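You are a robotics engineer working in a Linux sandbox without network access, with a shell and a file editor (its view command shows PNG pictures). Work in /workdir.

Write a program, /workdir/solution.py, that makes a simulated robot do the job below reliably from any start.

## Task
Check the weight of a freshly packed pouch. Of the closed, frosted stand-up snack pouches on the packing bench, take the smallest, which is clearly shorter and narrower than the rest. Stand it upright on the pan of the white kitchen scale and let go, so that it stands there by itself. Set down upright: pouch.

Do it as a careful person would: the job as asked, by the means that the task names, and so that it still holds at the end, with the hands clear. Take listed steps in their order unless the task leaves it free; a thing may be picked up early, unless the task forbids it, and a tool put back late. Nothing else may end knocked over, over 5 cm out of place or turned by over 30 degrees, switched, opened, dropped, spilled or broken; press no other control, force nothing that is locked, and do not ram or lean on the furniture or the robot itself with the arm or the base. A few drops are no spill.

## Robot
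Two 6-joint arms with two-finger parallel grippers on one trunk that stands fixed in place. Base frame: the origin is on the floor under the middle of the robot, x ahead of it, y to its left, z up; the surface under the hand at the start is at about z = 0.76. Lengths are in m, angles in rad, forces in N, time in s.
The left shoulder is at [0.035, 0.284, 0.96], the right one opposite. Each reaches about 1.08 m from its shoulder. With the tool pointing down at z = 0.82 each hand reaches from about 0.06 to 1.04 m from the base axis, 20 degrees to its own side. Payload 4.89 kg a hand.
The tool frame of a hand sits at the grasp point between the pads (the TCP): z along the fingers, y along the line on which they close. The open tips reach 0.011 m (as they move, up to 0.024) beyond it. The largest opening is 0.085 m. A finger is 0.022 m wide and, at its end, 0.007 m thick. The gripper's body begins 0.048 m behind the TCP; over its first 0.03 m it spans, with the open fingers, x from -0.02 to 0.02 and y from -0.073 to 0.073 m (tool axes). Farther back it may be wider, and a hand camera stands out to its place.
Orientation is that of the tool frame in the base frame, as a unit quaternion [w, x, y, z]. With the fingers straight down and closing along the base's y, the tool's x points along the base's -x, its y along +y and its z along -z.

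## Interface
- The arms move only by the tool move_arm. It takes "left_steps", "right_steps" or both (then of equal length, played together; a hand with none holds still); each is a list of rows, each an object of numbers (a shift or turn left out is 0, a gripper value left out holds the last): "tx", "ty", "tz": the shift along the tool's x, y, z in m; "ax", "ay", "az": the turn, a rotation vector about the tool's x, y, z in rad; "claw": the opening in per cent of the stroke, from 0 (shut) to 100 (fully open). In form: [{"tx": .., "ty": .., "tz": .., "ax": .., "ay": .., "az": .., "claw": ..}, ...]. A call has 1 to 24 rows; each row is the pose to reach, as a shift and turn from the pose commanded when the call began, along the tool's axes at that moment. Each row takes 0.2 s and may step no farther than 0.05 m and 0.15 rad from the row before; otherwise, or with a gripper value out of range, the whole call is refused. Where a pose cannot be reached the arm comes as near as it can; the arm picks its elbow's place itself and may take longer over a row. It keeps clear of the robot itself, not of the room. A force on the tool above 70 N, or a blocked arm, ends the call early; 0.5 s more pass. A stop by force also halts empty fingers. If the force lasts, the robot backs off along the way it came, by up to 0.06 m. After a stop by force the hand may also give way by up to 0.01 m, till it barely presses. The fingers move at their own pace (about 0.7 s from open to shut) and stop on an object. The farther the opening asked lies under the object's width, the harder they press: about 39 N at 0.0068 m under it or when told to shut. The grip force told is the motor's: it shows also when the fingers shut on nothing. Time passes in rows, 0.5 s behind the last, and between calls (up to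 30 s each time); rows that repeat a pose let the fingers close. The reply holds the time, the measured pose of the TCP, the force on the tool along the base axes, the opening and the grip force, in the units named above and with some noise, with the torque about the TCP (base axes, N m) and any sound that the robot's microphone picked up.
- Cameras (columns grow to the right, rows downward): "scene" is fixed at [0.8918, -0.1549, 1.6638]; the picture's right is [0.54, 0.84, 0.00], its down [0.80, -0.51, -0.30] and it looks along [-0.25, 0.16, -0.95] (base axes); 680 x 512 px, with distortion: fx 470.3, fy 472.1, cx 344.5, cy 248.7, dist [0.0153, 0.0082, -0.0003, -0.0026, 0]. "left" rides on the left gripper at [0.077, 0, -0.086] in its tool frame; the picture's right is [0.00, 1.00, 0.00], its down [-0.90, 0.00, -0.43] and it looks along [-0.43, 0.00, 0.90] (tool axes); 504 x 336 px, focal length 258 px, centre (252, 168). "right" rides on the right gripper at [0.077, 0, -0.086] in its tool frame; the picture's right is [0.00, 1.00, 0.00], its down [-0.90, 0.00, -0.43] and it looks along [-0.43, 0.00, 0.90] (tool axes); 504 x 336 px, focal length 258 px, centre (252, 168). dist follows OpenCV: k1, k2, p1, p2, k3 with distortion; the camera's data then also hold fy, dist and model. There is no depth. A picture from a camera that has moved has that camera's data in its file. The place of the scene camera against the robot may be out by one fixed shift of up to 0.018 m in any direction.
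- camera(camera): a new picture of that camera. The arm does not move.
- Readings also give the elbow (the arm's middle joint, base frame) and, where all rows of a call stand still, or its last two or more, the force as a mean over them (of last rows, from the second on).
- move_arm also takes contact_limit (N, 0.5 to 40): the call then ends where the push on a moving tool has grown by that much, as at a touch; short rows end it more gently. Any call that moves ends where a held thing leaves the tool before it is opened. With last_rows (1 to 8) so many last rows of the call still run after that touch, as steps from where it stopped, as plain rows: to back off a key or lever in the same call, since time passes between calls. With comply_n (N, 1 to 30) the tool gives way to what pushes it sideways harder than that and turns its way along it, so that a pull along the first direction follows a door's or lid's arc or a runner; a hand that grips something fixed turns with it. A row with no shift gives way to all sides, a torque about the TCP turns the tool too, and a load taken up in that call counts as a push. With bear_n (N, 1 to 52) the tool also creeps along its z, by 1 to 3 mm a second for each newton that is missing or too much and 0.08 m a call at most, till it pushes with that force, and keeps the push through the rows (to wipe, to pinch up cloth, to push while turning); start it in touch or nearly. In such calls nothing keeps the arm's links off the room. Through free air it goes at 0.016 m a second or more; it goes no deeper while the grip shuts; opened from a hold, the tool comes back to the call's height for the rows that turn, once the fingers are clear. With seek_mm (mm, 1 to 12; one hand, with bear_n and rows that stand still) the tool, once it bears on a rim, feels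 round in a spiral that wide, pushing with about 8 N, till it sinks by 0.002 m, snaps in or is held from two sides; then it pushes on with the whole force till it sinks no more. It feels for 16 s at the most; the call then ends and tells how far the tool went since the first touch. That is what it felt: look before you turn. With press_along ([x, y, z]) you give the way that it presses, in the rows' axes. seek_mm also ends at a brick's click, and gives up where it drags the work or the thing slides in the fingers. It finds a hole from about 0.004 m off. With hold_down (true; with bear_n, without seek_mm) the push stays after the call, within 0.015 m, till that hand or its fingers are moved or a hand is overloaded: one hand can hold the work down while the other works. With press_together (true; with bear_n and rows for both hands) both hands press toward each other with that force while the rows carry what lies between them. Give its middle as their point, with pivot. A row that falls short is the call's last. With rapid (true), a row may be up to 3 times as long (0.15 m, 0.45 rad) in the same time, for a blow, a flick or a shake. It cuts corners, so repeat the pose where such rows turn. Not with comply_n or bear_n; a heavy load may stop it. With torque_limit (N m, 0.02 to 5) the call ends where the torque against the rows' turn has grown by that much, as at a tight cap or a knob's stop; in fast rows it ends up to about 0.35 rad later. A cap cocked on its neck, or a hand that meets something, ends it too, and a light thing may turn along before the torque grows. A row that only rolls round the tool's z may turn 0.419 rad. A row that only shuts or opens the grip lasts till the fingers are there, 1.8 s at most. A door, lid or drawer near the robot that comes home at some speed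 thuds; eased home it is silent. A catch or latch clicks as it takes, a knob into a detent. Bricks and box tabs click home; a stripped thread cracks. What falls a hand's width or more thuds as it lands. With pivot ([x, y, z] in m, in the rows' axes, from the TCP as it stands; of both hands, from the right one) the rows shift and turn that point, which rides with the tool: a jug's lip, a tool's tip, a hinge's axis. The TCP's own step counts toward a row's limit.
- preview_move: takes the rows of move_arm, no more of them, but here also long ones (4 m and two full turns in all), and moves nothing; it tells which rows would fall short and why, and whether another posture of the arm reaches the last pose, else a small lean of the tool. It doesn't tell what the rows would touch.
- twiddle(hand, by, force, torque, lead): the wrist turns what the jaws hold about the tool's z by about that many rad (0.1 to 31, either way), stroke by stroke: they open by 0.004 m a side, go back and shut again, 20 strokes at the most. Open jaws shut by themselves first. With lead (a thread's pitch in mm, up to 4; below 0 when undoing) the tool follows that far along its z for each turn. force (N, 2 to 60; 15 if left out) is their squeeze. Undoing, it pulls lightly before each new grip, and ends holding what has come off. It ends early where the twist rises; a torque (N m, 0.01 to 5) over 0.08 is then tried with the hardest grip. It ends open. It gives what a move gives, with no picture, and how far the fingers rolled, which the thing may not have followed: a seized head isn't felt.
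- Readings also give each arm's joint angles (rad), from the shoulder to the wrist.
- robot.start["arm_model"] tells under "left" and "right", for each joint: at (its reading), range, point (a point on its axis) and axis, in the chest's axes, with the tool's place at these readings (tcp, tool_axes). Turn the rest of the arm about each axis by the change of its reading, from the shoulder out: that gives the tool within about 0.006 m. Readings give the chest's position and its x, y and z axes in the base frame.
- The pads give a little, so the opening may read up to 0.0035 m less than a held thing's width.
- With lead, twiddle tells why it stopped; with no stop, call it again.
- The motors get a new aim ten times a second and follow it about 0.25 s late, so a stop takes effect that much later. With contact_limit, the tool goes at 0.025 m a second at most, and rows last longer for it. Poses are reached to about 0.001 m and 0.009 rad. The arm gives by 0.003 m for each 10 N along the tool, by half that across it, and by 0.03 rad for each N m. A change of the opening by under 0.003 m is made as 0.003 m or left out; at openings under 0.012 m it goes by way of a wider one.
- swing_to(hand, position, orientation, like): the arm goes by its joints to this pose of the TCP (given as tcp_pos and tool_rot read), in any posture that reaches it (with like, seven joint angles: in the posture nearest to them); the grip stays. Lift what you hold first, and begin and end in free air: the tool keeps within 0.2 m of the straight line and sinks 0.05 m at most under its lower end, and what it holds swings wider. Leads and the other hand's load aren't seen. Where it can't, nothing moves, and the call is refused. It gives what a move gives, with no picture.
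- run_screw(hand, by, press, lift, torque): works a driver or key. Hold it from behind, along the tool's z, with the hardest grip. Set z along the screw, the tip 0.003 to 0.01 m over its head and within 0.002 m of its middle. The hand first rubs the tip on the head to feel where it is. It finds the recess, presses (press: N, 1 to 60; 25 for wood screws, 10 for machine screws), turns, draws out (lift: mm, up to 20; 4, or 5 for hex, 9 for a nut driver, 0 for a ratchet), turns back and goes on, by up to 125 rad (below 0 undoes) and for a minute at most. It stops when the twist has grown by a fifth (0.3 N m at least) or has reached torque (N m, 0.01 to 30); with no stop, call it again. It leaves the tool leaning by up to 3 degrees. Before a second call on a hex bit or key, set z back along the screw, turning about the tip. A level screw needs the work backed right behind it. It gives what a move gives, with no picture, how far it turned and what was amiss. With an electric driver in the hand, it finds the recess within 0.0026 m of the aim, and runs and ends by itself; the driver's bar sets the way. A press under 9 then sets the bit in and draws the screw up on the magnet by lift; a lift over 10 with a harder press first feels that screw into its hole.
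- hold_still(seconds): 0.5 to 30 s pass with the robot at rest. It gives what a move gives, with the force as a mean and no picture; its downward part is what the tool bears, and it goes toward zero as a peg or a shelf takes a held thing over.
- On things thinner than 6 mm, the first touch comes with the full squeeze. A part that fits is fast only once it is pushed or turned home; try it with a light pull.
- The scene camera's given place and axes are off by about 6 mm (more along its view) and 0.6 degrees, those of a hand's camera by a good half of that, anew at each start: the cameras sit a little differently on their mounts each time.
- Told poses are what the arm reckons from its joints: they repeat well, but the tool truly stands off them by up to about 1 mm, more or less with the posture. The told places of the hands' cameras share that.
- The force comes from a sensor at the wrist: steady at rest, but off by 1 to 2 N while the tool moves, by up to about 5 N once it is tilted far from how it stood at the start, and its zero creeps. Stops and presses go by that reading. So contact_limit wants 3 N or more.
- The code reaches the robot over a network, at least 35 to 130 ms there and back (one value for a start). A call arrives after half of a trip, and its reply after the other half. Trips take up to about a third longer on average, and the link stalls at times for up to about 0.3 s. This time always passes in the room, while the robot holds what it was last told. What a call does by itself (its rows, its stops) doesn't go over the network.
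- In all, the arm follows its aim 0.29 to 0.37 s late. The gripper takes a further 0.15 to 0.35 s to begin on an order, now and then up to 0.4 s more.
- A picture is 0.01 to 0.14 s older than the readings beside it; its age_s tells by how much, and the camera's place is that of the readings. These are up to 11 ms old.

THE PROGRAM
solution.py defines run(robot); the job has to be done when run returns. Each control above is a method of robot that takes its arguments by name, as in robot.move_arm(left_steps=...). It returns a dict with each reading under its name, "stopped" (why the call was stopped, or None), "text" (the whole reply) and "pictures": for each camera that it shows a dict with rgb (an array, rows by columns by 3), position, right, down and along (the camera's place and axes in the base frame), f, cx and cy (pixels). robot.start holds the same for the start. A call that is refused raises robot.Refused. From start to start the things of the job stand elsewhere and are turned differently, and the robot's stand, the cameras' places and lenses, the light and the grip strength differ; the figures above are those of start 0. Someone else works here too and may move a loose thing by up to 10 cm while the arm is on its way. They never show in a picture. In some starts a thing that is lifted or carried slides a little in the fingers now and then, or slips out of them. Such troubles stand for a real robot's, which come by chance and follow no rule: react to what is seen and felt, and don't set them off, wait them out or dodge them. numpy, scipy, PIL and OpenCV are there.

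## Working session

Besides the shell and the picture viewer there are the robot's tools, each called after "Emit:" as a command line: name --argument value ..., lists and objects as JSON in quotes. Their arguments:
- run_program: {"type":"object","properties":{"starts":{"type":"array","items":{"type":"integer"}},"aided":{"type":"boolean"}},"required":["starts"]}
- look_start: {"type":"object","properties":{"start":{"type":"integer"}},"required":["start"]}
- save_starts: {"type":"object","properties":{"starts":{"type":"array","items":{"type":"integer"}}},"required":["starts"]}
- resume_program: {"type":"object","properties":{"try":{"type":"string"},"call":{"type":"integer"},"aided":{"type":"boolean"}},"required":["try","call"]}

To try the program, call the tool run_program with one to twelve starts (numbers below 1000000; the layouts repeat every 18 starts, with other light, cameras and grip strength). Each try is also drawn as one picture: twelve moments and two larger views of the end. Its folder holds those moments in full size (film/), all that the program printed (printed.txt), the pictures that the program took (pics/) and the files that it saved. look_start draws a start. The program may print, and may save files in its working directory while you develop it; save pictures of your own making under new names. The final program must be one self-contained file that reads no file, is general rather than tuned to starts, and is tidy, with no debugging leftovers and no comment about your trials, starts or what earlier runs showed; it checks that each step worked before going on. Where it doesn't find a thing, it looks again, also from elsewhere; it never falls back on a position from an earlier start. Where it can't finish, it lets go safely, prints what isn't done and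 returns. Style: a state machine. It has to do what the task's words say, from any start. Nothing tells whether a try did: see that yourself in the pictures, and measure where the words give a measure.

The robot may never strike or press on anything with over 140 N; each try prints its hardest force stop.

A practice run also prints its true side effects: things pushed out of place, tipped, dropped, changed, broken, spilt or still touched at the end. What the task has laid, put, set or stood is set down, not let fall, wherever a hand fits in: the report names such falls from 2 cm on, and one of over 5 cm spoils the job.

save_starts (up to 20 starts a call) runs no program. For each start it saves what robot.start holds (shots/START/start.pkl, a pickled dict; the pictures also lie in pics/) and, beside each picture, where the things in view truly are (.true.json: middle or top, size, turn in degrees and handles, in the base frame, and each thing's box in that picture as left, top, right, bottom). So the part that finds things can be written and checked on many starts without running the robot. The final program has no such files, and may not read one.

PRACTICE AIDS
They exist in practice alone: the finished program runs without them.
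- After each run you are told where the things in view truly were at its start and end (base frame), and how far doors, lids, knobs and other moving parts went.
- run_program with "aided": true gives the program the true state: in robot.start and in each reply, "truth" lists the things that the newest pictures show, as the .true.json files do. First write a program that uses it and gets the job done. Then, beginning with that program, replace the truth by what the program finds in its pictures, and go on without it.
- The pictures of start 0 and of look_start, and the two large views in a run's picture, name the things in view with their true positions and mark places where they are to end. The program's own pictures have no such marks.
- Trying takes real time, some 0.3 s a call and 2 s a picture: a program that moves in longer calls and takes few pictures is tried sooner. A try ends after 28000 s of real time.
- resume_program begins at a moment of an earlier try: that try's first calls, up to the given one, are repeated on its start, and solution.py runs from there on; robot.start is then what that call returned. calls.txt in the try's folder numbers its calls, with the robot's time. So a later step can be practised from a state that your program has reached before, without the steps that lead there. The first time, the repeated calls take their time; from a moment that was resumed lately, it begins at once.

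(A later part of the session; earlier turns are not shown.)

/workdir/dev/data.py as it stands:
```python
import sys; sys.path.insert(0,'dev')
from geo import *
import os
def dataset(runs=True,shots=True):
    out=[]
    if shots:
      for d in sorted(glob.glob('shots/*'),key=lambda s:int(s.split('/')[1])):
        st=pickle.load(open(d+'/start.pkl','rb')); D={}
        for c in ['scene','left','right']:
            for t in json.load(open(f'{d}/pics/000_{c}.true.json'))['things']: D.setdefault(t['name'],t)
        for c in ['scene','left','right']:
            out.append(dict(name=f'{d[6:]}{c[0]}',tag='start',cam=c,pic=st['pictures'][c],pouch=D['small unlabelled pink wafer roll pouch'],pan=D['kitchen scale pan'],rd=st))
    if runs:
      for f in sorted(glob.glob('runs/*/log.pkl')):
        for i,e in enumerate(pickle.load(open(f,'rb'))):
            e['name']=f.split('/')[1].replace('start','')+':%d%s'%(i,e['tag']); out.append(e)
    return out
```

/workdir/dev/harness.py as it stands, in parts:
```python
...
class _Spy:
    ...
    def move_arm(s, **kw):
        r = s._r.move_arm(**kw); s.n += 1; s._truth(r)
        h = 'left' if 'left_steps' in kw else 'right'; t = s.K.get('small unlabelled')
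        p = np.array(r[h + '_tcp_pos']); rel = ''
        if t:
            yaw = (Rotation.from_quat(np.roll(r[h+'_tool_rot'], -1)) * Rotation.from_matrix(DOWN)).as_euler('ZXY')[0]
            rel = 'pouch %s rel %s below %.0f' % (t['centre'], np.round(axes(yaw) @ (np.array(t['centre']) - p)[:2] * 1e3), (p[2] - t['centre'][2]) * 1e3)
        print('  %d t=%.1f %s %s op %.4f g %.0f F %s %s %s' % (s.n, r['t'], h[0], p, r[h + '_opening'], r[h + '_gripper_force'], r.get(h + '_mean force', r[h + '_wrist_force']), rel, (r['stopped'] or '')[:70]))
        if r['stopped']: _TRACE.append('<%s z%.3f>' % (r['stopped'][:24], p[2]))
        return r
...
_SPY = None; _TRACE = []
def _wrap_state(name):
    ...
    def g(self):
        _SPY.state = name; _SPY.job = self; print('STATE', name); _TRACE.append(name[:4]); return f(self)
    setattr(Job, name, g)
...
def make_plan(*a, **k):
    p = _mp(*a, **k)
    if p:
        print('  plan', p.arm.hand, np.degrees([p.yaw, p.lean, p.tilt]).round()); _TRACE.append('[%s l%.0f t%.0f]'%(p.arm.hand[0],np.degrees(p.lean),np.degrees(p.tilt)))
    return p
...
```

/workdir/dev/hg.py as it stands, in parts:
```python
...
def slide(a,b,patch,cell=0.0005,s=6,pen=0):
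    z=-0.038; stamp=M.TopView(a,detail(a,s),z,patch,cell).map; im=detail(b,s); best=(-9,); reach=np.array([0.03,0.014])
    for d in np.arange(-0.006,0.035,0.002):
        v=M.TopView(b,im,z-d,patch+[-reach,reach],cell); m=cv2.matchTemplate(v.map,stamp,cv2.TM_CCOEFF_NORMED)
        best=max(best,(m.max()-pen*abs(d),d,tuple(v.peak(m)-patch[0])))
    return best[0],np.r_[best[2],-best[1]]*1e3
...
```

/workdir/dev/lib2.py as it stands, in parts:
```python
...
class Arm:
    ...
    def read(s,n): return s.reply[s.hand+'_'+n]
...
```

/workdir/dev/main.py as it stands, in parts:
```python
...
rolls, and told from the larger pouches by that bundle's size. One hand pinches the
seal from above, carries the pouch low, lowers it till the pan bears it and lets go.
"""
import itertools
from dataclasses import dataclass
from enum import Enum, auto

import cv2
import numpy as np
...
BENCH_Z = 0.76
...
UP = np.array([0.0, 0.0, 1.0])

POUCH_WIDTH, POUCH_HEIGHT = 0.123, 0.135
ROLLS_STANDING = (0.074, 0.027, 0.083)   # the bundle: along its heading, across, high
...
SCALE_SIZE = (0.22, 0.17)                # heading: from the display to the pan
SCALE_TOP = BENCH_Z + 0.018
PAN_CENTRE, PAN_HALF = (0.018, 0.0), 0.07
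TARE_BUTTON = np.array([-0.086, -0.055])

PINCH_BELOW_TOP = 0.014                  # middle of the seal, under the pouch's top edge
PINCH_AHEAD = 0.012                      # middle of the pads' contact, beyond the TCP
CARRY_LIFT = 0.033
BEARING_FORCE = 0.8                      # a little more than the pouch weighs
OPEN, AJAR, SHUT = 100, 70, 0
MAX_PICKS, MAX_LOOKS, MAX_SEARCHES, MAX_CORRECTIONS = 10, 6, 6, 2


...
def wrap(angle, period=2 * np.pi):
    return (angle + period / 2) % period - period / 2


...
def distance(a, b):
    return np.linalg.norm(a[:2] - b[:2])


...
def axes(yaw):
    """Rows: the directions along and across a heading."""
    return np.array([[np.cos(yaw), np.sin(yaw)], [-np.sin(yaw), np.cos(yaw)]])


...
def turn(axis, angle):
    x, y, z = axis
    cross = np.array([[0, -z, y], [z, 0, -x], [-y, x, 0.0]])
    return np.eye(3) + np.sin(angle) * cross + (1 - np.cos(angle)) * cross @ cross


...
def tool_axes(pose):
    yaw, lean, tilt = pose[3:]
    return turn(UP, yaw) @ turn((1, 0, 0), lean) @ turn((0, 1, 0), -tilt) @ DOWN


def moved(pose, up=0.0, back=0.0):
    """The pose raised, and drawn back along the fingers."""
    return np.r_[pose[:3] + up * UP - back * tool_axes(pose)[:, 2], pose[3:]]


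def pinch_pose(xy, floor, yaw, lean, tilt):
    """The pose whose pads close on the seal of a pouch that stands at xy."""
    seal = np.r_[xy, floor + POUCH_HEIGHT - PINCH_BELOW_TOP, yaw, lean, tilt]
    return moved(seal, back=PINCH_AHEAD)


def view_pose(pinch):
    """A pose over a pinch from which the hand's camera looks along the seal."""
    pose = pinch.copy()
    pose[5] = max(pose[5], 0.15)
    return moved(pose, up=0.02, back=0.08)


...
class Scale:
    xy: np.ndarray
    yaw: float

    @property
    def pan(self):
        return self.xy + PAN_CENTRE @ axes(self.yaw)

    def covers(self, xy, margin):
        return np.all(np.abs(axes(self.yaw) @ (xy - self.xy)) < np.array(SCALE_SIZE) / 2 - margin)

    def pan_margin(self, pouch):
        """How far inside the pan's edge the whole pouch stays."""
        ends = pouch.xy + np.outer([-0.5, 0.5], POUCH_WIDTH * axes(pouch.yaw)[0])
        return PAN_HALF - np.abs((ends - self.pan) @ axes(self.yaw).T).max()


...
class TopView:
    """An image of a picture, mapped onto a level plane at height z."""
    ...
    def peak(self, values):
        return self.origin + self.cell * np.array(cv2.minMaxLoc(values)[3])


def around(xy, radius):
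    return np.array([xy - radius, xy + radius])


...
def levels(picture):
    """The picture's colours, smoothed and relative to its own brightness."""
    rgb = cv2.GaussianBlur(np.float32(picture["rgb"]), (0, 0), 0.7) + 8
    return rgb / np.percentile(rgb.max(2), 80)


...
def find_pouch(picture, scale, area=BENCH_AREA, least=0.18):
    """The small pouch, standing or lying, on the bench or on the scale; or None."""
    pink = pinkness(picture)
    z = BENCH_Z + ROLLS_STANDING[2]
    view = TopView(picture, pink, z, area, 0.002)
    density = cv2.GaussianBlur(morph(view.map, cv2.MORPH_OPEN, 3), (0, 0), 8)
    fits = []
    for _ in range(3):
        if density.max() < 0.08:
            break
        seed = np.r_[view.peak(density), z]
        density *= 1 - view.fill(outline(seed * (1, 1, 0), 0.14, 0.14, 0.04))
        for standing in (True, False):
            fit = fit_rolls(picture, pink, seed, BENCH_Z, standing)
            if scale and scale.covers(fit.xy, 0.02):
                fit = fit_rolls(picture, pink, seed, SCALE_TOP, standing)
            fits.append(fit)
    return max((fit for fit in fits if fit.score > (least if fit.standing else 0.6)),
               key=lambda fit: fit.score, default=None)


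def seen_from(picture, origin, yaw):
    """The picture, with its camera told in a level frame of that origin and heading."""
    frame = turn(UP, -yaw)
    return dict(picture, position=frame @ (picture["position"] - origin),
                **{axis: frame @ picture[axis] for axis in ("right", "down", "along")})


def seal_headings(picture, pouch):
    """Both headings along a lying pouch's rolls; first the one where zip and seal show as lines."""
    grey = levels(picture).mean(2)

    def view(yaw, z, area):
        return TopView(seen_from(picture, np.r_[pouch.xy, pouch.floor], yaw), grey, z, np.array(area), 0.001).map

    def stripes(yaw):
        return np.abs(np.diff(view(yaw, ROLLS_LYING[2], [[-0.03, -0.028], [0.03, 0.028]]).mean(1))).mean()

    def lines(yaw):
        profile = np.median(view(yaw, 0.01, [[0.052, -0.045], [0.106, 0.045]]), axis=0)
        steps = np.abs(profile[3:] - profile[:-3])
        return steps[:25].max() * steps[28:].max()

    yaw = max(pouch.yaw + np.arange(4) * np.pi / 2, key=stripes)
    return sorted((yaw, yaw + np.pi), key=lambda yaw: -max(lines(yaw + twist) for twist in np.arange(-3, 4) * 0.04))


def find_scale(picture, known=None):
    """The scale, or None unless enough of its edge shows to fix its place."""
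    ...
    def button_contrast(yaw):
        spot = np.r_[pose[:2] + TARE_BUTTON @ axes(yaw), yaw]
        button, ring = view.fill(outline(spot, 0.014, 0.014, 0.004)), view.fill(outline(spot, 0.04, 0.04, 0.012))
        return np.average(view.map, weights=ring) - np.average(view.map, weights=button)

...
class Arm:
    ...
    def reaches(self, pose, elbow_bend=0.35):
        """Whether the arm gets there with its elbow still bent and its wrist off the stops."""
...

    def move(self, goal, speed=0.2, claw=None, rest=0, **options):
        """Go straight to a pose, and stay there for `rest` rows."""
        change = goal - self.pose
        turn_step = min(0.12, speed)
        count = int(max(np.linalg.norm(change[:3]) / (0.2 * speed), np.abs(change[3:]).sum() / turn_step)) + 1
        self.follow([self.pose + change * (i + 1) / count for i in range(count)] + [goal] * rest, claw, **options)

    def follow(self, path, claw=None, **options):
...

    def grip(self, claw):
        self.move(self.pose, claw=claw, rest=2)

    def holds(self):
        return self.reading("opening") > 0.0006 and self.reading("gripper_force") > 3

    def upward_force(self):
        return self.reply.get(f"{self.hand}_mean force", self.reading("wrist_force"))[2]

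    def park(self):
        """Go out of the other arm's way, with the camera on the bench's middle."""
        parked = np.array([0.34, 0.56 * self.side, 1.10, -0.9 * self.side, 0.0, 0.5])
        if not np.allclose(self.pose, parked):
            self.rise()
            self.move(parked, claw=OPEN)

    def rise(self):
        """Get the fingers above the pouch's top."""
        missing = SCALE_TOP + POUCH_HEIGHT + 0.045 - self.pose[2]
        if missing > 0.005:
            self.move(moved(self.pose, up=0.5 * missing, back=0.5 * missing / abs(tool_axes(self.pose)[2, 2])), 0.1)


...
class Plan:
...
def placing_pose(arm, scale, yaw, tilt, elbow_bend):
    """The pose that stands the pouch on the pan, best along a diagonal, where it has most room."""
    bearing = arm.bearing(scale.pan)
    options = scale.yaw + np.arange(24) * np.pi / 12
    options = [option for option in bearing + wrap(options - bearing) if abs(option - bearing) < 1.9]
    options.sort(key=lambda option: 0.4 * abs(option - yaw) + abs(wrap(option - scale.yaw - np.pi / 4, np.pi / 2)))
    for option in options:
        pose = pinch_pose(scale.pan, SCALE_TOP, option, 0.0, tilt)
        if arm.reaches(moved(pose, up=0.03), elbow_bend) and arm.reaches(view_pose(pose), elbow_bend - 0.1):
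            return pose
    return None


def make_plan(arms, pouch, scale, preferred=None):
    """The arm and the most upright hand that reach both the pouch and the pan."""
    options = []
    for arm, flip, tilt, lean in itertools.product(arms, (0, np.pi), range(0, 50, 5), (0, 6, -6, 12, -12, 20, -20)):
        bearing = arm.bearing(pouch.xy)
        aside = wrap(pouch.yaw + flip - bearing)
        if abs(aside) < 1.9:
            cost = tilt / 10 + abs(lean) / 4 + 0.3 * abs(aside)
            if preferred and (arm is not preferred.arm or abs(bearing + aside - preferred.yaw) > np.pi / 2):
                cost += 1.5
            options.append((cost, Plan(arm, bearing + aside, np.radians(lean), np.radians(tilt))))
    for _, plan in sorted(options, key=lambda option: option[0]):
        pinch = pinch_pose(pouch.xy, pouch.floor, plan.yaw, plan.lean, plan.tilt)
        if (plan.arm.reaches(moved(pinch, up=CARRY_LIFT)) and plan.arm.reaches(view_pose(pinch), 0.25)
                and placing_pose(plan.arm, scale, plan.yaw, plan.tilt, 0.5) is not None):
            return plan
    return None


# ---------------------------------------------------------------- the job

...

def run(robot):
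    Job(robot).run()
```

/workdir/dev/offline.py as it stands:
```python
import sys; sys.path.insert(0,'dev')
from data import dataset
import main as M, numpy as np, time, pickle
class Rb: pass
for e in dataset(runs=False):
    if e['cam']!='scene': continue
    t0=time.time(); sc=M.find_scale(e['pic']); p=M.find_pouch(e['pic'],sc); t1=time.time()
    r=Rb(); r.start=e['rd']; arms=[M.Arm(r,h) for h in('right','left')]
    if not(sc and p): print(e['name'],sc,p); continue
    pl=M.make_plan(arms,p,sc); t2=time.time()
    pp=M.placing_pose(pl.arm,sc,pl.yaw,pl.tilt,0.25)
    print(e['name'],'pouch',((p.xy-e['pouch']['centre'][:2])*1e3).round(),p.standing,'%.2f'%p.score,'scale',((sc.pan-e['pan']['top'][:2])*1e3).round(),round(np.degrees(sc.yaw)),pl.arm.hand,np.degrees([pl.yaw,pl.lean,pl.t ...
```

```bash
cd /workdir; cp dev/main.py dev/main_v1.py; python3 - <<'EOF'
s=open('dev/main.py').read()
def rep(a,b,n=1):
    global s
    assert s.count(a)==n,(a,s.count(a)); s=s.replace(a,b)

rep('''seal from above, carries the pouch low, lowers it till the pan bears it and lets go.
"""
import itertools
from dataclasses import dataclass
''','''seal from above, carries the pouch low, lowers it till the pan bears it and lets go.
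A pouch that slides in the fingers is gripped anew; one that falls over is picked up.
"""
import itertools
from collections import Counter
from dataclasses import dataclass
''')
rep('''CARRY_LIFT = 0.033
BEARING_FORCE = 0.8                      # a little more than the pouch weighs
OPEN, AJAR, SHUT = 100, 70, 0
MAX_PICKS, MAX_LOOKS, MAX_SEARCHES, MAX_CORRECTIONS = 10, 6, 6, 2
''','''SEAL_EDGE = 0.092                        # the pouch's top edge, from the bundle's middle
SCOOP_LEAN, SCOOP_DEPTH = 0.44, 0.03
SCOOP_TIP = (0.027, 0.021)               # the outer fingertip: aside of the TCP and beyond it
CLEARANCE = 0.027                        # of the carried pouch over the pan
BEARING_FORCE = 0.8                      # a little more than the pouch weighs
OPEN, AJAR, SCOOPING, LOOSE, SHUT = 100, 70, 47, 16, 0
MAX_VISITS, MAX_LOOKS, MAX_CORRECTIONS = 15, 6, 2
''')
rep('''def view_pose(pinch):''','''def scoop_pose(pouch, yaw, tilt, depth):
    """The leaning pose with the outer fingertip on the floor, this deep under a lying pouch's seal."""
    outward = axes(pouch.yaw)[0]
    side = np.sign(outward @ axes(yaw)[1])
    pose = np.r_[pouch.xy + (SEAL_EDGE - depth) * outward, pouch.floor, yaw, -side * SCOOP_LEAN, tilt]
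    pose[:3] -= tool_axes(pose) @ (0, side * SCOOP_TIP[0], SCOOP_TIP[1])
    return pose


def view_pose(pinch):''')
rep('''    def covers(self, xy, margin):
        return np.all(np.abs(axes(self.yaw) @ (xy - self.xy)) < np.array(SCALE_SIZE) / 2 - margin)

    def pan_margin(self, pouch):
        """How far inside the pan's edge the whole pouch stays."""
        ends = pouch.xy + np.outer([-0.5, 0.5], POUCH_WIDTH * axes(pouch.yaw)[0])
        return PAN_HALF - np.abs((ends - self.pan) @ axes(self.yaw).T).max()
''','''    @property
    def button(self):
        return self.xy + TARE_BUTTON @ axes(self.yaw)

    def floor(self, xy):
        """The height of what a thing at xy rests on."""
        inside = np.array(SCALE_SIZE) / 2 - np.abs(axes(self.yaw) @ (xy - self.xy))
        return SCALE_TOP if inside.min() > 0.008 else BENCH_Z
''')
rep("PAN_CENTRE, PAN_HALF = (0.018, 0.0), 0.07\nTARE_BUTTON = np.array([-0.086, -0.055])","PAN_CENTRE, TARE_BUTTON = (0.018, 0.0), (-0.086, -0.055)")
rep("POUCH_WIDTH, POUCH_HEIGHT = 0.123, 0.135","POUCH_HEIGHT = 0.135")
rep("            if scale and scale.covers(fit.xy, 0.02):","            if scale and scale.floor(fit.xy) == SCALE_TOP:")
rep("        spot = np.r_[pose[:2] + TARE_BUTTON @ axes(yaw), yaw]","        spot = np.r_[Scale(pose[:2], yaw).button, yaw]")
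rep('''def seal_headings(picture, pouch):
    """Both headings along a lying pouch's rolls; first the one where zip and seal show as lines."""''','''def seal_heading(picture, pouch):
    """The heading along a lying pouch's rolls toward the end where zip and seal show as lines."""''')
rep('''    return sorted((yaw, yaw + np.pi), key=lambda yaw: -max(lines(yaw + twist) for twist in np.arange(-3, 4) * 0.04))
''','''    return max((yaw, yaw + np.pi), key=lambda yaw: max(lines(yaw + twist) for twist in np.arange(-3, 4) * 0.04))


def find_slide(before, after):
    """How the rolls have moved between two pictures seen from the pinch: along, across and down."""
    def detail(picture):
        red, green, _ = np.moveaxis(levels(picture), 2, 0)
        tint = np.clip(red - green, 0, None)
        return tint - cv2.GaussianBlur(tint, (0, 0), 6)

    z = ROLLS_STANDING[2] - POUCH_HEIGHT + PINCH_BELOW_TOP
    patch, play = np.array([[-0.055, -0.018], [-0.005, 0.018]]), np.array([0.035, 0.014])
    stamp, image = TopView(before, detail(before), z, patch, 0.0005).map, detail(after)
    fits = []
    for drop in np.arange(0, 0.035, 0.002):
        view = TopView(after, image, z - drop, patch + [-play, play], 0.0005)
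        match = cv2.matchTemplate(view.map, stamp, cv2.TM_CCOEFF_NORMED)
        fits.append((match.max(), *(view.peak(match) - patch[0]), drop))
    return np.array(max(fits)[1:])
''')
rep('''    def move(self, goal, speed=0.2''','''    def within_reach(self, pose):
        """The pose, drawn as far toward the shoulder as is needed to reach it."""
        inward = np.r_[-axes(self.bearing(pose))[0], np.zeros(4)]
        nearer = (pose + shift * inward for shift in np.arange(0, 0.2, 0.02))
        return next((option for option in nearer if self.reaches(option, 0.25)), pose)

    def move(self, goal, speed=0.2''')
rep('''    def grip(self, claw):
        self.move(self.pose, claw=claw, rest=2)
''','''    def feel(self, goal, force):
        """Go slowly to a pose or till the hand touches something, and tell whether it did."""
        try:
            self.move(goal, 0.03, contact_limit=force)
        except Stopped:
            return True
        return False

    def grip(self, claw):
        self.move(self.pose, claw=claw, rest=2)
''')
rep('''    def park(self):''','''    def seen_from_pinch(self, picture):
        return seen_from(picture, moved(self.pose, back=-PINCH_AHEAD)[:3], self.pose[3])

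    def park(self):''')
rep("arm.reaches(moved(pose, up=0.03), elbow_bend)","arm.reaches(moved(pose, up=CLEARANCE), elbow_bend)")
rep("plan.arm.reaches(moved(pinch, up=CARRY_LIFT))","plan.arm.reaches(moved(pinch, up=0.04))")
i=s.index("# ---------------------------------------------------------------- the job")
s=s[:i]+'''def plan_scoop(arms, pouch):
    """The first arm, with the most upright hand, that gets under a lying pouch's seal."""
    for tilt, arm in itertools.product(np.radians([0, 10, 20]), arms):
        bearing = arm.bearing(pouch.xy)
        yaw = bearing + wrap(pouch.yaw + np.pi / 2 - bearing, np.pi)
        start = scoop_pose(pouch, yaw, tilt, -0.012)
        if (arm.reaches(start) and arm.reaches(moved(start, up=0.08), 0.25)
                and arm.reaches(pinch_pose(pouch.xy, SCALE_TOP + CLEARANCE, yaw, 0.0, tilt), 0.25)):
            return Plan(arm, yaw, start[4], tilt)
    return None


# ---------------------------------------------------------------- the job

class State(Enum):
    SEARCH = auto()
    APPROACH = auto()
    PINCH = auto()
    LIFT = auto()
    CARRY = auto()
    LOWER = auto()
    RELEASE = auto()
    INSPECT = auto()
    CONFIRM = auto()
    RECOVER = auto()
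    SURVEY = auto()
    SCOOP = auto()
    STAND_UP = auto()
    GIVE_UP = auto()
    END = auto()


@dataclass
class Hold:
    """How the pouch hangs in the fingers."""
    first_sight: dict
    doubt: float         # how far its height may be misjudged
    slide: np.ndarray    # since the first sight: along the seal, across it and down


class Job:
    def __init__(self, robot):
        self.robot = robot
        self.arms = [Arm(robot, hand) for hand in ("right", "left")]
        self.arm = self.arms[0]
        self.pouch = self.scale = self.plan = self.hold = self.trouble = None
        self.target = None       # the pose at which the held pouch stands, had it not slid
        self.misses = self.corrections = 0

    def run(self):
        state, visits = State.SEARCH, Counter()
        while state is not State.END:
            visits[state] += 1
            if visits[state] > MAX_VISITS:
                state = self.fail(f"the step {state.name} had to be tried too often")
            try:
                state = getattr(self, state.name.lower())()
            except (Stopped, self.robot.Refused) as reason:
                print(f"{state.name}: {reason}")
                state = State.END if state is State.GIVE_UP else State.RECOVER

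    # ---- shared steps

    def fail(self, trouble):
        self.trouble = trouble
        return State.GIVE_UP

    def use(self, arm):
        self.arm = arm
        self.idle_arm().park()

    def idle_arm(self):
        return next(arm for arm in self.arms if arm is not self.arm)

    def picture(self, camera):
        return self.robot.camera(camera=camera)["pictures"][camera]

    def viewpoints(self):
        """Cameras at ever more places: as things stand, with the arms away, then over the bench."""
        yield "scene"
        for arm in self.arms:
            arm.park()
        yield from ("scene", "right", "left")
        for arm, x, y in itertools.product(self.arms, (0.50, 0.68), (0.0, 0.3)):
            self.use(arm)
            arm.move(np.array([x, y * arm.side, 1.08, 0.0, 0.0, 0.1]), claw=OPEN)
            yield arm.hand

    def look_at_pouch(self):
        """Renew the pouch's place, and the scale's if it shows; give the picture if the pouch is in it."""
        picture = self.picture(self.arm.hand)
        self.scale = find_scale(picture, self.scale) or self.scale
        pouch = find_pouch(picture, self.scale, around(self.pouch.xy, 0.15), least=0.3)
        if not pouch:
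            return None
        self.pouch, self.misses = pouch, 0
        return picture

    def look_at_hold(self):
        picture = self.picture(self.arm.hand)
        self.hold.slide = find_slide(self.hold.first_sight, self.arm.seen_from_pinch(picture))
        return picture

    def look_at_scale(self, close_picture):
        """Renew the scale's place. The far cameras are only believed if it has clearly been moved."""
        scale = find_scale(close_picture, self.scale)
        if not scale:
            far = (find_scale(self.picture(camera), self.scale) for camera in (self.idle_arm().hand, "scene"))
            scale = next(filter(None, far), None)
            if not scale or distance(scale.pan, self.scale.pan) < 0.035:
                return
        self.scale = scale

    def aim(self):
        plan = self.plan
        yaw = plan.yaw + wrap(self.pouch.yaw - plan.yaw, np.pi)
        return pinch_pose(self.pouch.xy, self.pouch.floor, yaw, plan.lean, plan.tilt)

    def on_aim(self, aim, shift):
        change = self.aim() - aim
        return self.pouch.standing and np.linalg.norm(change[:3]) < shift and abs(change[3]) < 0.2

    def take_hold(self, target, doubt):
        if not self.arm.holds():
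            return State.RECOVER
        self.target = target
        self.hold = Hold(self.arm.seen_from_pinch(self.picture(self.arm.hand)), doubt, np.zeros(3))
        return State.LIFT

    def open_hand(self):
        if self.hold:
            self.hold = None
            self.arm.grip(LOOSE)
        self.arm.grip(AJAR)
        self.arm.rise()

    def step_back(self, pose):
        """Open the hand, and go where its camera sees a pouch that was held at this pose."""
        self.open_hand()
        self.pouch.xy = pose[:2]
        view = view_pose(pinch_pose(pose[:2], SCALE_TOP, *pose[3:]))
        self.arm.move(self.arm.within_reach(view), 0.12, claw=OPEN)

    def set_down_here(self):
        if self.hold and self.arm.holds():
            here = moved(self.arm.pose, back=-PINCH_AHEAD)
            self.target = pinch_pose(here[:2], self.scale.floor(here[:2]), *here[3:])
            self.look_at_hold()
            self.lower()

    # ---- states

    def search(self):
        """Find the pouch and the scale; after a sighting that a close look did not bear out, from elsewhere."""
        pouch = scale = None
        for camera in itertools.islice(self.viewpoints(), self.misses, None):
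            picture = self.picture(camera)
            scale = scale or find_scale(picture, self.scale)
            pouch = pouch or find_pouch(picture, scale)
            if pouch and scale:
                self.pouch, self.scale = pouch, scale
                self.misses += 1
                return State.APPROACH
        return self.fail(f"the {'scale' if pouch else 'small pouch'} is not to be seen")

    def approach(self):
        """Hover over the pouch till a look shows it where the hand was aimed."""
        for _ in range(MAX_LOOKS):
            if not self.pouch.standing:
                return State.SURVEY
            self.plan = make_plan(self.arms, self.pouch, self.scale, self.plan)
            if not self.plan:
                return self.fail("no hand reaches both the pouch and the pan")
            self.use(self.plan.arm)
            self.arm.rise()
            aim = self.aim()
            self.arm.move(view_pose(aim), claw=OPEN)
            if not self.look_at_pouch():
                return State.SEARCH
            if self.on_aim(aim, 0.025):
                return State.PINCH
        return State.SEARCH

    def pinch(self):
        """Come down round the seal, looking again on the way, and shut the fingers."""
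        for height, options in ((0.04, dict(speed=0.12)), (0.0, dict(contact_limit=8))):
            aim = self.aim()
            self.arm.move(moved(aim, up=height), claw=OPEN, **options)
            if not self.look_at_pouch() or not self.on_aim(aim, 0.015):
                return State.RECOVER
        self.arm.grip(SHUT)
        return self.take_hold(self.arm.pose, doubt=0.005)

    def lift(self):
        """Lift the pouch a little; if it slides or swings in the fingers, put it back."""
        self.arm.move(moved(self.target, up=SCALE_TOP + CLEARANCE - self.pouch.floor), 0.04, rest=1)
        if not self.arm.holds():
            return State.RECOVER
        self.look_at_hold()
        along, _, down = self.hold.slide
        return State.LOWER if down > 0.009 or abs(along) > 0.02 else State.CARRY

    def carry(self):
        """Bring the pouch over the pan, and follow the scale if it has been moved."""
        origin = self.target
        for leg in range(MAX_LOOKS):
            self.target = placing_pose(self.arm, self.scale, self.arm.pose[3], origin[5], 0.25)
            if self.target is None:
                break
            if leg and distance(self.target, self.arm.pose) < 0.02 and abs(self.target[3] - self.arm.pose[3]) < 0.1:
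                return State.LOWER
            self.arm.move(moved(self.target, up=CLEARANCE + self.hold.slide[2]), 0.07)
            if not self.arm.holds():
                return State.RECOVER
            self.look_at_scale(self.look_at_hold())
        self.target = origin
        self.arm.move(np.r_[origin[:2], self.arm.pose[2], origin[3:]], 0.07)
        return State.LOWER

    def lower(self):
        """Go down, the last of the way in short steps, till the pouch's weight has left the hand."""
        standing, doubt = moved(self.target, up=self.hold.slide[2]), self.hold.doubt
        self.arm.move(moved(standing, up=doubt + 0.003), 0.03, rest=3)
        hanging = self.arm.upward_force()
        for height in np.arange(doubt, -doubt, -0.003):
            self.arm.move(moved(standing, up=height), 0.02, rest=3)
            if self.arm.upward_force() > hanging + BEARING_FORCE:
                break
        return State.RELEASE if self.arm.holds() else State.RECOVER

    def release(self):
        self.step_back(self.target)
        return State.INSPECT

    def inspect(self):
        """See from close by that the pouch stands in the middle of the pan."""
        if not self.look_at_pouch():
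            return State.SEARCH
        offset = distance(self.pouch.xy, self.scale.pan)
        if not self.pouch.standing or offset > 0.04:
            return State.APPROACH
        if offset > 0.018 and self.corrections < MAX_CORRECTIONS:
            self.corrections += 1
            return State.APPROACH
        return State.CONFIRM

    def confirm(self):
        """With both hands away, see that the pouch still stands there."""
        self.arm.park()
        for camera in ("scene", self.arm.hand, self.idle_arm().hand):
            picture = self.picture(camera)
            scale = find_scale(picture, self.scale)
            pouch = scale and find_pouch(picture, scale, around(scale.pan, 0.2))
            if pouch and pouch.standing and distance(pouch.xy, scale.pan) < 0.05:
                print("Done: the small pouch stands on the scale's pan.")
                return State.END
        return State.SEARCH

    def recover(self):
        """After a slip, a miss or a stop: free the hand and find the pouch anew."""
        if not self.pouch:
            return State.SEARCH
        self.set_down_here()
        self.step_back(self.arm.pose)
        return State.APPROACH if self.look_at_pouch() else State.SEARCH

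    def survey(self):
        """Look straight down on a pouch that seems to have fallen over, and find its seal."""
        for _ in range(MAX_LOOKS):
            xy = self.pouch.xy
            self.use(min(self.arms, key=lambda arm: distance(arm.joint_points[0], xy) - 0.1 * (arm is self.arm)))
            bearing = self.arm.bearing(xy)
            self.arm.rise()
            self.arm.move(self.arm.within_reach(np.r_[xy - 0.03 * axes(bearing)[0], 0.98, bearing, 0, 0]), claw=OPEN)
            picture = self.look_at_pouch()
            if not picture:
                break
            if self.pouch.standing:
                return State.APPROACH
            if distance(self.pouch.xy, xy) < 0.025:
                self.pouch.yaw = seal_heading(picture, self.pouch)
                return State.SCOOP
        return State.SEARCH

    def scoop(self):
        """Feel for the floor beside the seal, slide one fingertip under the seal and shut."""
        self.plan = plan = plan_scoop([self.arm, self.idle_arm()], self.pouch)
        if not plan or distance(self.pouch.xy + SEAL_EDGE * axes(self.pouch.yaw)[0], self.scale.button) < 0.03:
            return self.fail("the pouch has fallen over where no hand gets under its seal")
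        self.use(plan.arm)
        start, end = (scoop_pose(self.pouch, plan.yaw, plan.tilt, depth) for depth in (-0.012, SCOOP_DEPTH))
        self.arm.move(self.arm.within_reach(np.r_[start[:2], 0.98, start[3:]]), claw=SCOOPING)
        self.arm.move(moved(start, up=0.04), 0.1)
        touched = self.arm.feel(moved(start, up=-0.004), 3)
        height = 0.001 + touched * (self.arm.pose[2] - start[2])
        self.arm.move(moved(start, up=height), 0.03)
        self.arm.feel(moved(end, up=height), 6)
        self.arm.grip(SHUT)
        return State.STAND_UP if self.arm.holds() else State.RECOVER

    def stand_up(self):
        """Swing the seal up and over the pouch's base, till the pouch hangs."""
        start = moved(self.arm.pose, back=-PINCH_AHEAD)
        base = start[:2] - 0.11 * axes(self.pouch.yaw)[0]
        end = np.r_[base, self.pouch.floor + POUCH_HEIGHT + 0.005, start[3], 0.0, start[5]]
        path = []
        for share in np.arange(1, 21) / 20:
            across, up = 1 - np.cos(share * np.pi / 2), np.sin(share * np.pi / 2)
            path.append(moved(start + (end - start) * (across, across, up, share, share, share), back=PINCH_AHEAD))
        self.arm.follow(path)
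        return self.take_hold(pinch_pose(base, self.pouch.floor, *end[3:]), doubt=0.013)

    def give_up(self):
        print(f"Not done: the small pouch is not known to stand on the scale's pan, as {self.trouble}.")
        self.set_down_here()
        self.open_hand()
        self.arm.park()
        return State.END


def run(robot):
    Job(robot).run()
'''
open('dev/main.py','w').write(s)

h=open('dev/harness.py').read()
h=h.replace("def run(robot):\n    global _SPY",'''_fsl=find_slide
def find_slide(*a):
    r=_fsl(*a); j=_SPY.job; t=_SPY.K.get('small unlabelled'); tr=''
    if t:
        o=moved(j.arm.pose,back=-PINCH_AHEAD); rel=turn(UP,-o[3])@(np.array(t['centre'])-o[:3]); tr='/%d,%d'%(round(rel[0]*1e3),round(-rel[2]*1e3-53))
    print('  slide',np.round(r*1e3),tr)
    if r[2]>0.005 or abs(r[0])>0.012 or (t and (abs(rel[0])>0.015 or abs(rel[2]+0.053)>0.006)): _TRACE.append('{%d,%d%s}'%(round(r[0]*1e3),round(r[2]*1e3),tr))
    return r
def run(robot):
    global _SPY''')
h=h.replace("_TRACE.append(name[:4])","_TRACE.append({'search':'SEARCH','recover':'RECOVER','survey':'SURVEY','give_up':'GIVEUP'}.get(name,name[:2]))")
h=h.replace("_TRACE.append('[%s l%.0f t%.0f]'%(p.arm.hand[0],np.degrees(p.lean),np.degrees(p.tilt)))","_TRACE.append(p.arm.hand[0].upper()+('%.0f,%.0f'%(np.degrees(p.lean),np.degrees(p.tilt)) if p.lean or p.tilt else ''))")
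h=h.replace("_TRACE.append('<%s z%.3f>' % (r['stopped'][:24], p[2]))","_TRACE.append('<%s z%.3f>' % ('SLIP' if 'left the tool' in r['stopped'] else r['stopped'].split(':',1)[-1][:24], p[2]))")
open('dev/harness.py','w').write(h)
EOF
cat dev/main.py dev/harness.py > solution.py; python3 -c "import ast;ast.parse(open('solution.py').read())"; python3 dev/offline.py | head -20
```

```text
0s pouch [-13.   6.] True 0.67 scale [-8. 12.] -1 right [52.  0.  0. 44.] 0.2 0.0
1s pouch [ 5. -8.] True 0.79 scale [ 3. -9.] 0 left [-29.   0.   0. -45.] 0.2 0.0
2s pouch [-7. 17.] True 0.52 scale [-3. 17.] 0 right [16.  0.  0. 45.] 0.2 0.0
3s pouch [  9. -32.] True 0.61 scale [ 11. -30.] 0 left [-17.   0.   0. -45.] 0.2 0.0
4s pouch [-12.   1.] True 0.31 scale [-6.  1.] 0 left [-54.   0.   0. -45.] 0.2 0.0
5s pouch [  7. -11.] True 0.38 scale [ 10. -14.] 0 right [-15.   0.  10. -45.] 0.2 0.0
6s pouch [-11.  -4.] True 0.82 scale [-14.  -2.] 0 right [77.  0.  0. 45.] 0.2 0.0
7s pouch [-16.  23.] True 0.57 scale [-9. 31.] 0 right [10.  0. 15. 45.] 0.2 0.4
8s pouch [-11. -22.] True 0.66 scale [ -6. -22.] -1 right [24.  0.  0. 44.] 0.2 0.0
9s pouch [-9. -7.] True 0.75 scale [-10.  -6.] 0 right [-59.   6.  10. -30.] 0.2 0.2
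10s pouch [  7. -10.] True 0.54 scale [ 7. -9.] -1 left [ 7.  0.  0. 44.] 0.2 0.0
11s pouch [-4. 14.] True 0.66 scale [-6. 15.] 0 left [-41.   0.   0. -45.] 0.2 0.0
12s pouch [-2. 14.] True 0.60 scale [-4. 15.] 0 right [11.  0.  0. 45.] 0.2 0.0
13s pouch [-0.  8.] True 0.62 scale [6. 3.] 0 right [12.  0.  0. 45.] 0.3 0.0
14s pouch [-4. 15.] True 0.74 scale [5. 6.] -1 right [26.  0. 15. 44.] 0.2 0.4
15s pouch [18. -3.] True 0.60 scale [14. -3.] 0 left [ -7.   0.   0. -45.] 0.2 0.0
16s pouch [17.  7.] True 0.70 scale [16.  7.] 0 left [ -91.    0.    0. -135.] 0.2 0.0
17s pouch [ -8. -11.] True 0.57 scale [ -1. -10.] 0 left [-38.   0.   0. -45.] 0.2 0.0
18s pouch [24. -7.] True 0.81 scale [25. -6.] 0 right [55.  0. 10. 45.] 0.2 0.0
19s pouch [  8. -15.] True 0.57 scale [  4. -17.] 0 left [-33.   0.   0. -45.] 0.2 0.0
```

Emit:
run_program --starts '[2,3,5,11,17,100,101,102]' --aided true

```text
start 2: the program ran to its end; ended at 39 s after 26 calls; force stops 0; side effects: none; picture: runs/018_start2/film.png
truly, at the start (base frame, m): small unlabelled pink wafer roll pouch middle [0.795, -0.104, 0.827], turned 9.0 degrees; kitchen scale pan top [0.692, 0.05, 0.778], turned -90.0 degrees; kitchen scale tare button middle [0.588, -0.005, 0.779], slid to -0.0 (shut 0.0, open 0.002); kitchen scale middle [0.674, 0.05, 0.769], turned -90.0 degrees; memo pad middle [0.779, -0.22, 0.764], turned -110.0 degrees; clear wrapper middle [0.821, -0.19, 0.76], its own corners [[0.788, -0.151, 0.76], [0.78, -0.22, 0.76], [0.855, -0.228, 0.76], [0.862, -0.159, 0.76]], 100% lying open
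truly, at the end (base frame, m): small unlabelled pink wafer roll pouch middle [0.689, 0.047, 0.845]; kitchen scale pan top [0.692, 0.05, 0.778], turned -90.0 degrees
truly, parts that move: kitchen scale tare button slides from 0 (shut) to 2 (open) mm: -0 at the start, -0 to -0 on the way, -0 at the end; tea carton flap turns from 0 (shut) to 88 (open) degrees: 52 at the start, 52 to 52 on the way, 52 at the end
TRACE SEARCH ap R pi li ca lo re in co END [-3. -3. 67.]

start 3: the program ran to its end; ended at 65 s after 50 calls; force stops 0; side effects: none; picture: runs/018_start3/film.png
truly, at the start (base frame, m): small unlabelled pink wafer roll pouch middle [0.769, -0.017, 0.827], turned 165.0 degrees; kitchen scale pan top [0.566, 0.05, 0.778], turned -90.0 degrees; mains lead plug middle [0.687, 0.403, 0.767], turned -128.0 degrees; kitchen scale tare button middle [0.462, -0.005, 0.779], slid to -0.0 (shut 0.0, open 0.002); charging cable tip middle [0.814, 0.284, 0.763], turned -122.0 degrees; memo pad middle [0.729, -0.22, 0.764], turned -110.0 degrees; kitchen scale middle [0.548, 0.05, 0.769], turned -90.0 degrees; charging cable middle [0.774, 0.466, 0.763]; clear wrapper middle [0.771, -0.189, 0.76], its own corners [[0.738, -0.151, 0.76], [0.73, -0.22, 0.76], [0.805, -0.228, 0.76], [0.812, -0.159, 0.76]], 100% lying open; mains lead middle [0.784, 0.506, 0.763]
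truly, at the end (base frame, m): small unlabelled pink wafer roll pouch middle [0.555, 0.059, 0.845]; kitchen scale pan top [0.566, 0.05, 0.778], turned -90.0 degrees
truly, parts that move: kitchen scale tare button slides from 0 (shut) to 2 (open) mm: -0 at the start, -0 to -0 on the way, -0 at the end
TRACE SEARCH ap L L pi li ca lo re in ap L pi li ca lo re in co END [-11.   9.  67.]

start 5: the program ran to its end; ended at 96 s after 72 calls; force stops 0; side effects: none; picture: runs/018_start5/film.png
truly, at the start (base frame, m): small unlabelled pink wafer roll pouch middle [0.921, -0.118, 0.828], turned -23.0 degrees; kitchen scale pan top [0.631, 0.1, 0.778], turned -90.0 degrees; kitchen scale middle [0.613, 0.1, 0.769], turned -90.0 degrees; kitchen scale tare button middle [0.527, 0.045, 0.779], slid to -0.0 (shut 0.0, open 0.002); memo pad middle [0.729, -0.17, 0.764], turned -110.0 degrees; mains lead plug middle [0.687, 0.453, 0.767], turned -128.0 degrees; clear wrapper middle [0.771, -0.14, 0.76], its own corners [[0.738, -0.101, 0.76], [0.73, -0.17, 0.76], [0.805, -0.178, 0.76], [0.812, -0.109, 0.76]], 100% lying open; charging cable tip middle [0.814, 0.334, 0.763], turned -122.0 degrees; tea carton flap middle [0.877, -0.288, 0.768], turned to 52.0 degrees (shut 0.0, open 88.0); charging cable middle [0.774, 0.516, 0.763]
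truly, at the end (base frame, m): small unlabelled pink wafer roll pouch middle [0.628, 0.103, 0.845]; kitchen scale pan top [0.631, 0.1, 0.778], turned -90.0 degrees
truly, parts that move: kitchen scale tare button slides from 0 (shut) to 2 (open) mm: -0 at the start, -0 to -0 on the way, -0 at the end; tea carton flap turns from 0 (shut) to 88 (open) degrees: 52 at the start, 52 to 52 on the way, 52 at the end
TRACE SEARCH ap R0,10 pi li ca lo re in ap R pi li ca lo re in ap R pi li ca lo re in co END [-3.  3. 67.]

start 11: the program ran to its end; ended at 86 s after 70 calls; force stops 0; side effects: none; picture: runs/018_start11/film.png
truly, at the start (base frame, m): small unlabelled pink wafer roll pouch middle [0.777, 0.055, 0.827], turned 139.0 degrees; kitchen scale pan top [0.748, 0.228, 0.778], turned -90.0 degrees; mains lead plug middle [0.737, 0.503, 0.767], turned -128.0 degrees; kitchen scale middle [0.73, 0.228, 0.769], turned -90.0 degrees; kitchen scale tare button middle [0.644, 0.173, 0.779], slid to -0.0 (shut 0.0, open 0.002); charging cable tip middle [0.864, 0.384, 0.763], turned -122.0 degrees; memo pad middle [0.779, -0.12, 0.764], turned -110.0 degrees; charging cable middle [0.824, 0.566, 0.763]; clear wrapper middle [0.821, -0.09, 0.76], its own corners [[0.788, -0.051, 0.76], [0.78, -0.12, 0.76], [0.855, -0.128, 0.76], [0.862, -0.059, 0.76]], 100% lying open; mains lead middle [0.834, 0.606, 0.763]
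truly, at the end (base frame, m): small unlabelled pink wafer roll pouch middle [0.743, 0.226, 0.845]; kitchen scale pan top [0.748, 0.228, 0.778], turned -90.0 degrees
truly, parts that move: kitchen scale tare button slides from 0 (shut) to 2 (open) mm: -0 at the start, -0 to -0 on the way, -0 at the end; tea carton flap turns from 0 (shut) to 88 (open) degrees: 52 at the start, 52 to 52 on the way, 52 at the end
TRACE SEARCH ap L pi li <SLIP z0.938> RECOVER ap L pi li <SLIP z0.938> RECOVER ap L pi li ca <SLIP z0.940> RECOVER ap L pi li ca lo re in co END [-5. -2. 67.]

start 17: the program ran to its end; ended at 39 s after 26 calls; force stops 0; side effects: none; picture: runs/018_start17/film.png
truly, at the start (base frame, m): small unlabelled pink wafer roll pouch middle [0.777, 0.028, 0.827], turned -39.0 degrees; kitchen scale pan top [0.568, 0.15, 0.778], turned -90.0 degrees; memo pad middle [0.729, -0.12, 0.764], turned -110.0 degrees; mains lead plug middle [0.687, 0.503, 0.767], turned -128.0 degrees; clear wrapper middle [0.771, -0.09, 0.76], its own corners [[0.738, -0.051, 0.76], [0.73, -0.12, 0.76], [0.805, -0.128, 0.76], [0.812, -0.059, 0.76]], 100% lying open; kitchen scale middle [0.55, 0.15, 0.769], turned -90.0 degrees; charging cable tip middle [0.814, 0.384, 0.763], turned -122.0 degrees; tea carton flap middle [0.877, -0.238, 0.768], turned to 52.0 degrees (shut 0.0, open 88.0); kitchen scale tare button middle [0.464, 0.095, 0.779], slid to -0.0 (shut 0.0, open 0.002); charging cable middle [0.774, 0.566, 0.763]; mains lead middle [0.784, 0.606, 0.763]; foil tea packet middle [0.945, -0.233, 0.77], turned 94.0 degrees; tea carton middle [0.943, -0.234, 0.772], turned 94.0 degrees; jelly cup middle [0.955, -0.164, 0.772], turned -90.0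 degrees; mains lead connector middle [0.697, 0.721, 0.766], turned 90.0 degrees
truly, at the end (base frame, m): small unlabelled pink wafer roll pouch middle [0.559, 0.158, 0.845]; kitchen scale pan top [0.568, 0.15, 0.778], turned -90.0 degrees
truly, parts that move: tea carton flap turns from 0 (shut) to 88 (open) degrees: 52 at the start, 52 to 52 on the way, 52 at the end; kitchen scale tare button slides from 0 (shut) to 2 (open) mm: -0 at the start, -0 to -0 on the way, -0 at the end
TRACE SEARCH ap L pi li ca {-2,10/-5,9} lo re in co END [-9.  8. 67.]

start 100: the program ran to its end; ended at 38 s after 26 calls; force stops 0; side effects: none; picture: runs/018_start100/film.png
truly, at the start (base frame, m): small unlabelled pink wafer roll pouch middle [0.801, 0.096, 0.828], turned 7.0 degrees; kitchen scale pan top [0.698, 0.233, 0.778], turned -90.0 degrees; mains lead plug middle [0.687, 0.453, 0.767], turned -128.0 degrees; kitchen scale middle [0.68, 0.233, 0.769], turned -90.0 degrees; kitchen scale tare button middle [0.594, 0.178, 0.779], slid to -0.0 (shut 0.0, open 0.002); charging cable middle [0.774, 0.516, 0.763]; mains lead middle [0.784, 0.556, 0.763]; charging cable tip middle [0.814, 0.334, 0.763], turned -122.0 degrees; mains lead connector middle [0.697, 0.671, 0.766], turned 90.0 degrees; memo pad middle [0.729, -0.17, 0.764], turned -110.0 degrees; clear wrapper middle [0.771, -0.14, 0.76], its own corners [[0.738, -0.101, 0.76], [0.73, -0.17, 0.76], [0.805, -0.178, 0.76], [0.812, -0.109, 0.76]], 100% lying open; charging cable plug middle [0.709, 0.745, 0.763], turned 113.0 degrees
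truly, at the end (base frame, m): small unlabelled pink wafer roll pouch middle [0.693, 0.219, 0.845]
truly, parts that move: kitchen scale tare button slides from 0 (shut) to 2 (open) mm: -0 at the start, -0 to -0 on the way, -0 at the end
TRACE SEARCH ap L pi li ca lo re in co END [ -5. -14.  67.]

start 101: the program ran to its end; ended at 93 s after 72 calls; force stops 0; side effects: none; picture: runs/018_start101/film.png
truly, at the start (base frame, m): small unlabelled pink wafer roll pouch middle [0.777, 0.055, 0.827], turned 139.0 degrees; kitchen scale pan top [0.748, 0.228, 0.778], turned -90.0 degrees; memo pad middle [0.779, -0.12, 0.764], turned -110.0 degrees; mains lead plug middle [0.737, 0.503, 0.767], turned -128.0 degrees; kitchen scale tare button middle [0.644, 0.173, 0.779], slid to -0.0 (shut 0.0, open 0.002); clear wrapper middle [0.821, -0.09, 0.76], its own corners [[0.788, -0.051, 0.76], [0.78, -0.12, 0.76], [0.855, -0.128, 0.76], [0.862, -0.059, 0.76]], 100% lying open; charging cable middle [0.824, 0.566, 0.763]; charging cable tip middle [0.864, 0.384, 0.763], turned -122.0 degrees; mains lead middle [0.834, 0.606, 0.763]; kitchen scale middle [0.73, 0.228, 0.769], turned -90.0 degrees; mains lead connector middle [0.747, 0.721, 0.766], turned 90.0 degrees
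truly, at the end (base frame, m): small unlabelled pink wafer roll pouch middle [0.747, 0.232, 0.845]; kitchen scale pan top [0.748, 0.228, 0.778], turned -90.0 degrees
truly, parts that move: kitchen scale tare button slides from 0 (shut) to 2 (open) mm: -0 at the start, -0 to -0 on the way, -0 at the end; tea carton flap turns from 0 (shut) to 88 (open) degrees: 52 at the start, 52 to 52 on the way, 52 at the end
TRACE SEARCH ap L pi li ca {-4,6/1,7} lo re in ap L pi li {5,8/14,9} ca {5,10/14,10} lo re in ap L pi li ca lo re in co END [-1.  4. 67.]

start 102: the program ran to its end; ended at 39 s after 26 calls; force stops 0; side effects: none; picture: runs/018_start102/film.png
truly, at the start (base frame, m): small unlabelled pink wafer roll pouch middle [0.813, 0.0, 0.827], turned -168.0 degrees; kitchen scale pan top [0.58, 0.1, 0.778], turned -90.0 degrees; mains lead plug middle [0.737, 0.453, 0.767], turned -128.0 degrees; charging cable tip middle [0.864, 0.334, 0.763], turned -122.0 degrees; memo pad middle [0.779, -0.17, 0.764], turned -110.0 degrees; charging cable middle [0.824, 0.516, 0.763]; clear wrapper middle [0.821, -0.14, 0.76], its own corners [[0.788, -0.101, 0.76], [0.78, -0.17, 0.76], [0.855, -0.178, 0.76], [0.862, -0.109, 0.76]], 100% lying open; mains lead middle [0.834, 0.556, 0.763]; kitchen scale tare button middle [0.476, 0.045, 0.779], slid to -0.0 (shut 0.0, open 0.002); kitchen scale middle [0.562, 0.1, 0.769], turned -90.0 degrees; tea carton flap middle [0.927, -0.288, 0.768], turned to 52.0 degrees (shut 0.0, open 88.0); mains lead connector middle [0.747, 0.671, 0.766], turned 90.0 degrees; spiral biscuit middle [1.087, 0.266, 0.827], turned -95.0 degrees; spiral biscuit middle [1.093, 0.254, 0.825], turned -82.0 degrees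; spiral biscuit middle [1.097, 0.27, 0.81], turned -99.0 degrees
truly, at the end (base frame, m): small unlabelled pink wafer roll pouch middle [0.581, 0.096, 0.845]; kitchen scale pan top [0.58, 0.1, 0.778], turned -90.0 degrees
truly, parts that move: kitchen scale tare button slides from 0 (shut) to 2 (open) mm: -0 at the start, -0 to -0 on the way, -0 at the end; tea carton flap turns from 0 (shut) to 88 (open) degrees: 52 at the start, 52 to 52 on the way, 52 at the end
TRACE SEARCH ap R pi li ca {4,10/7,6} lo re in co END [ 1. -4. 67.]
```

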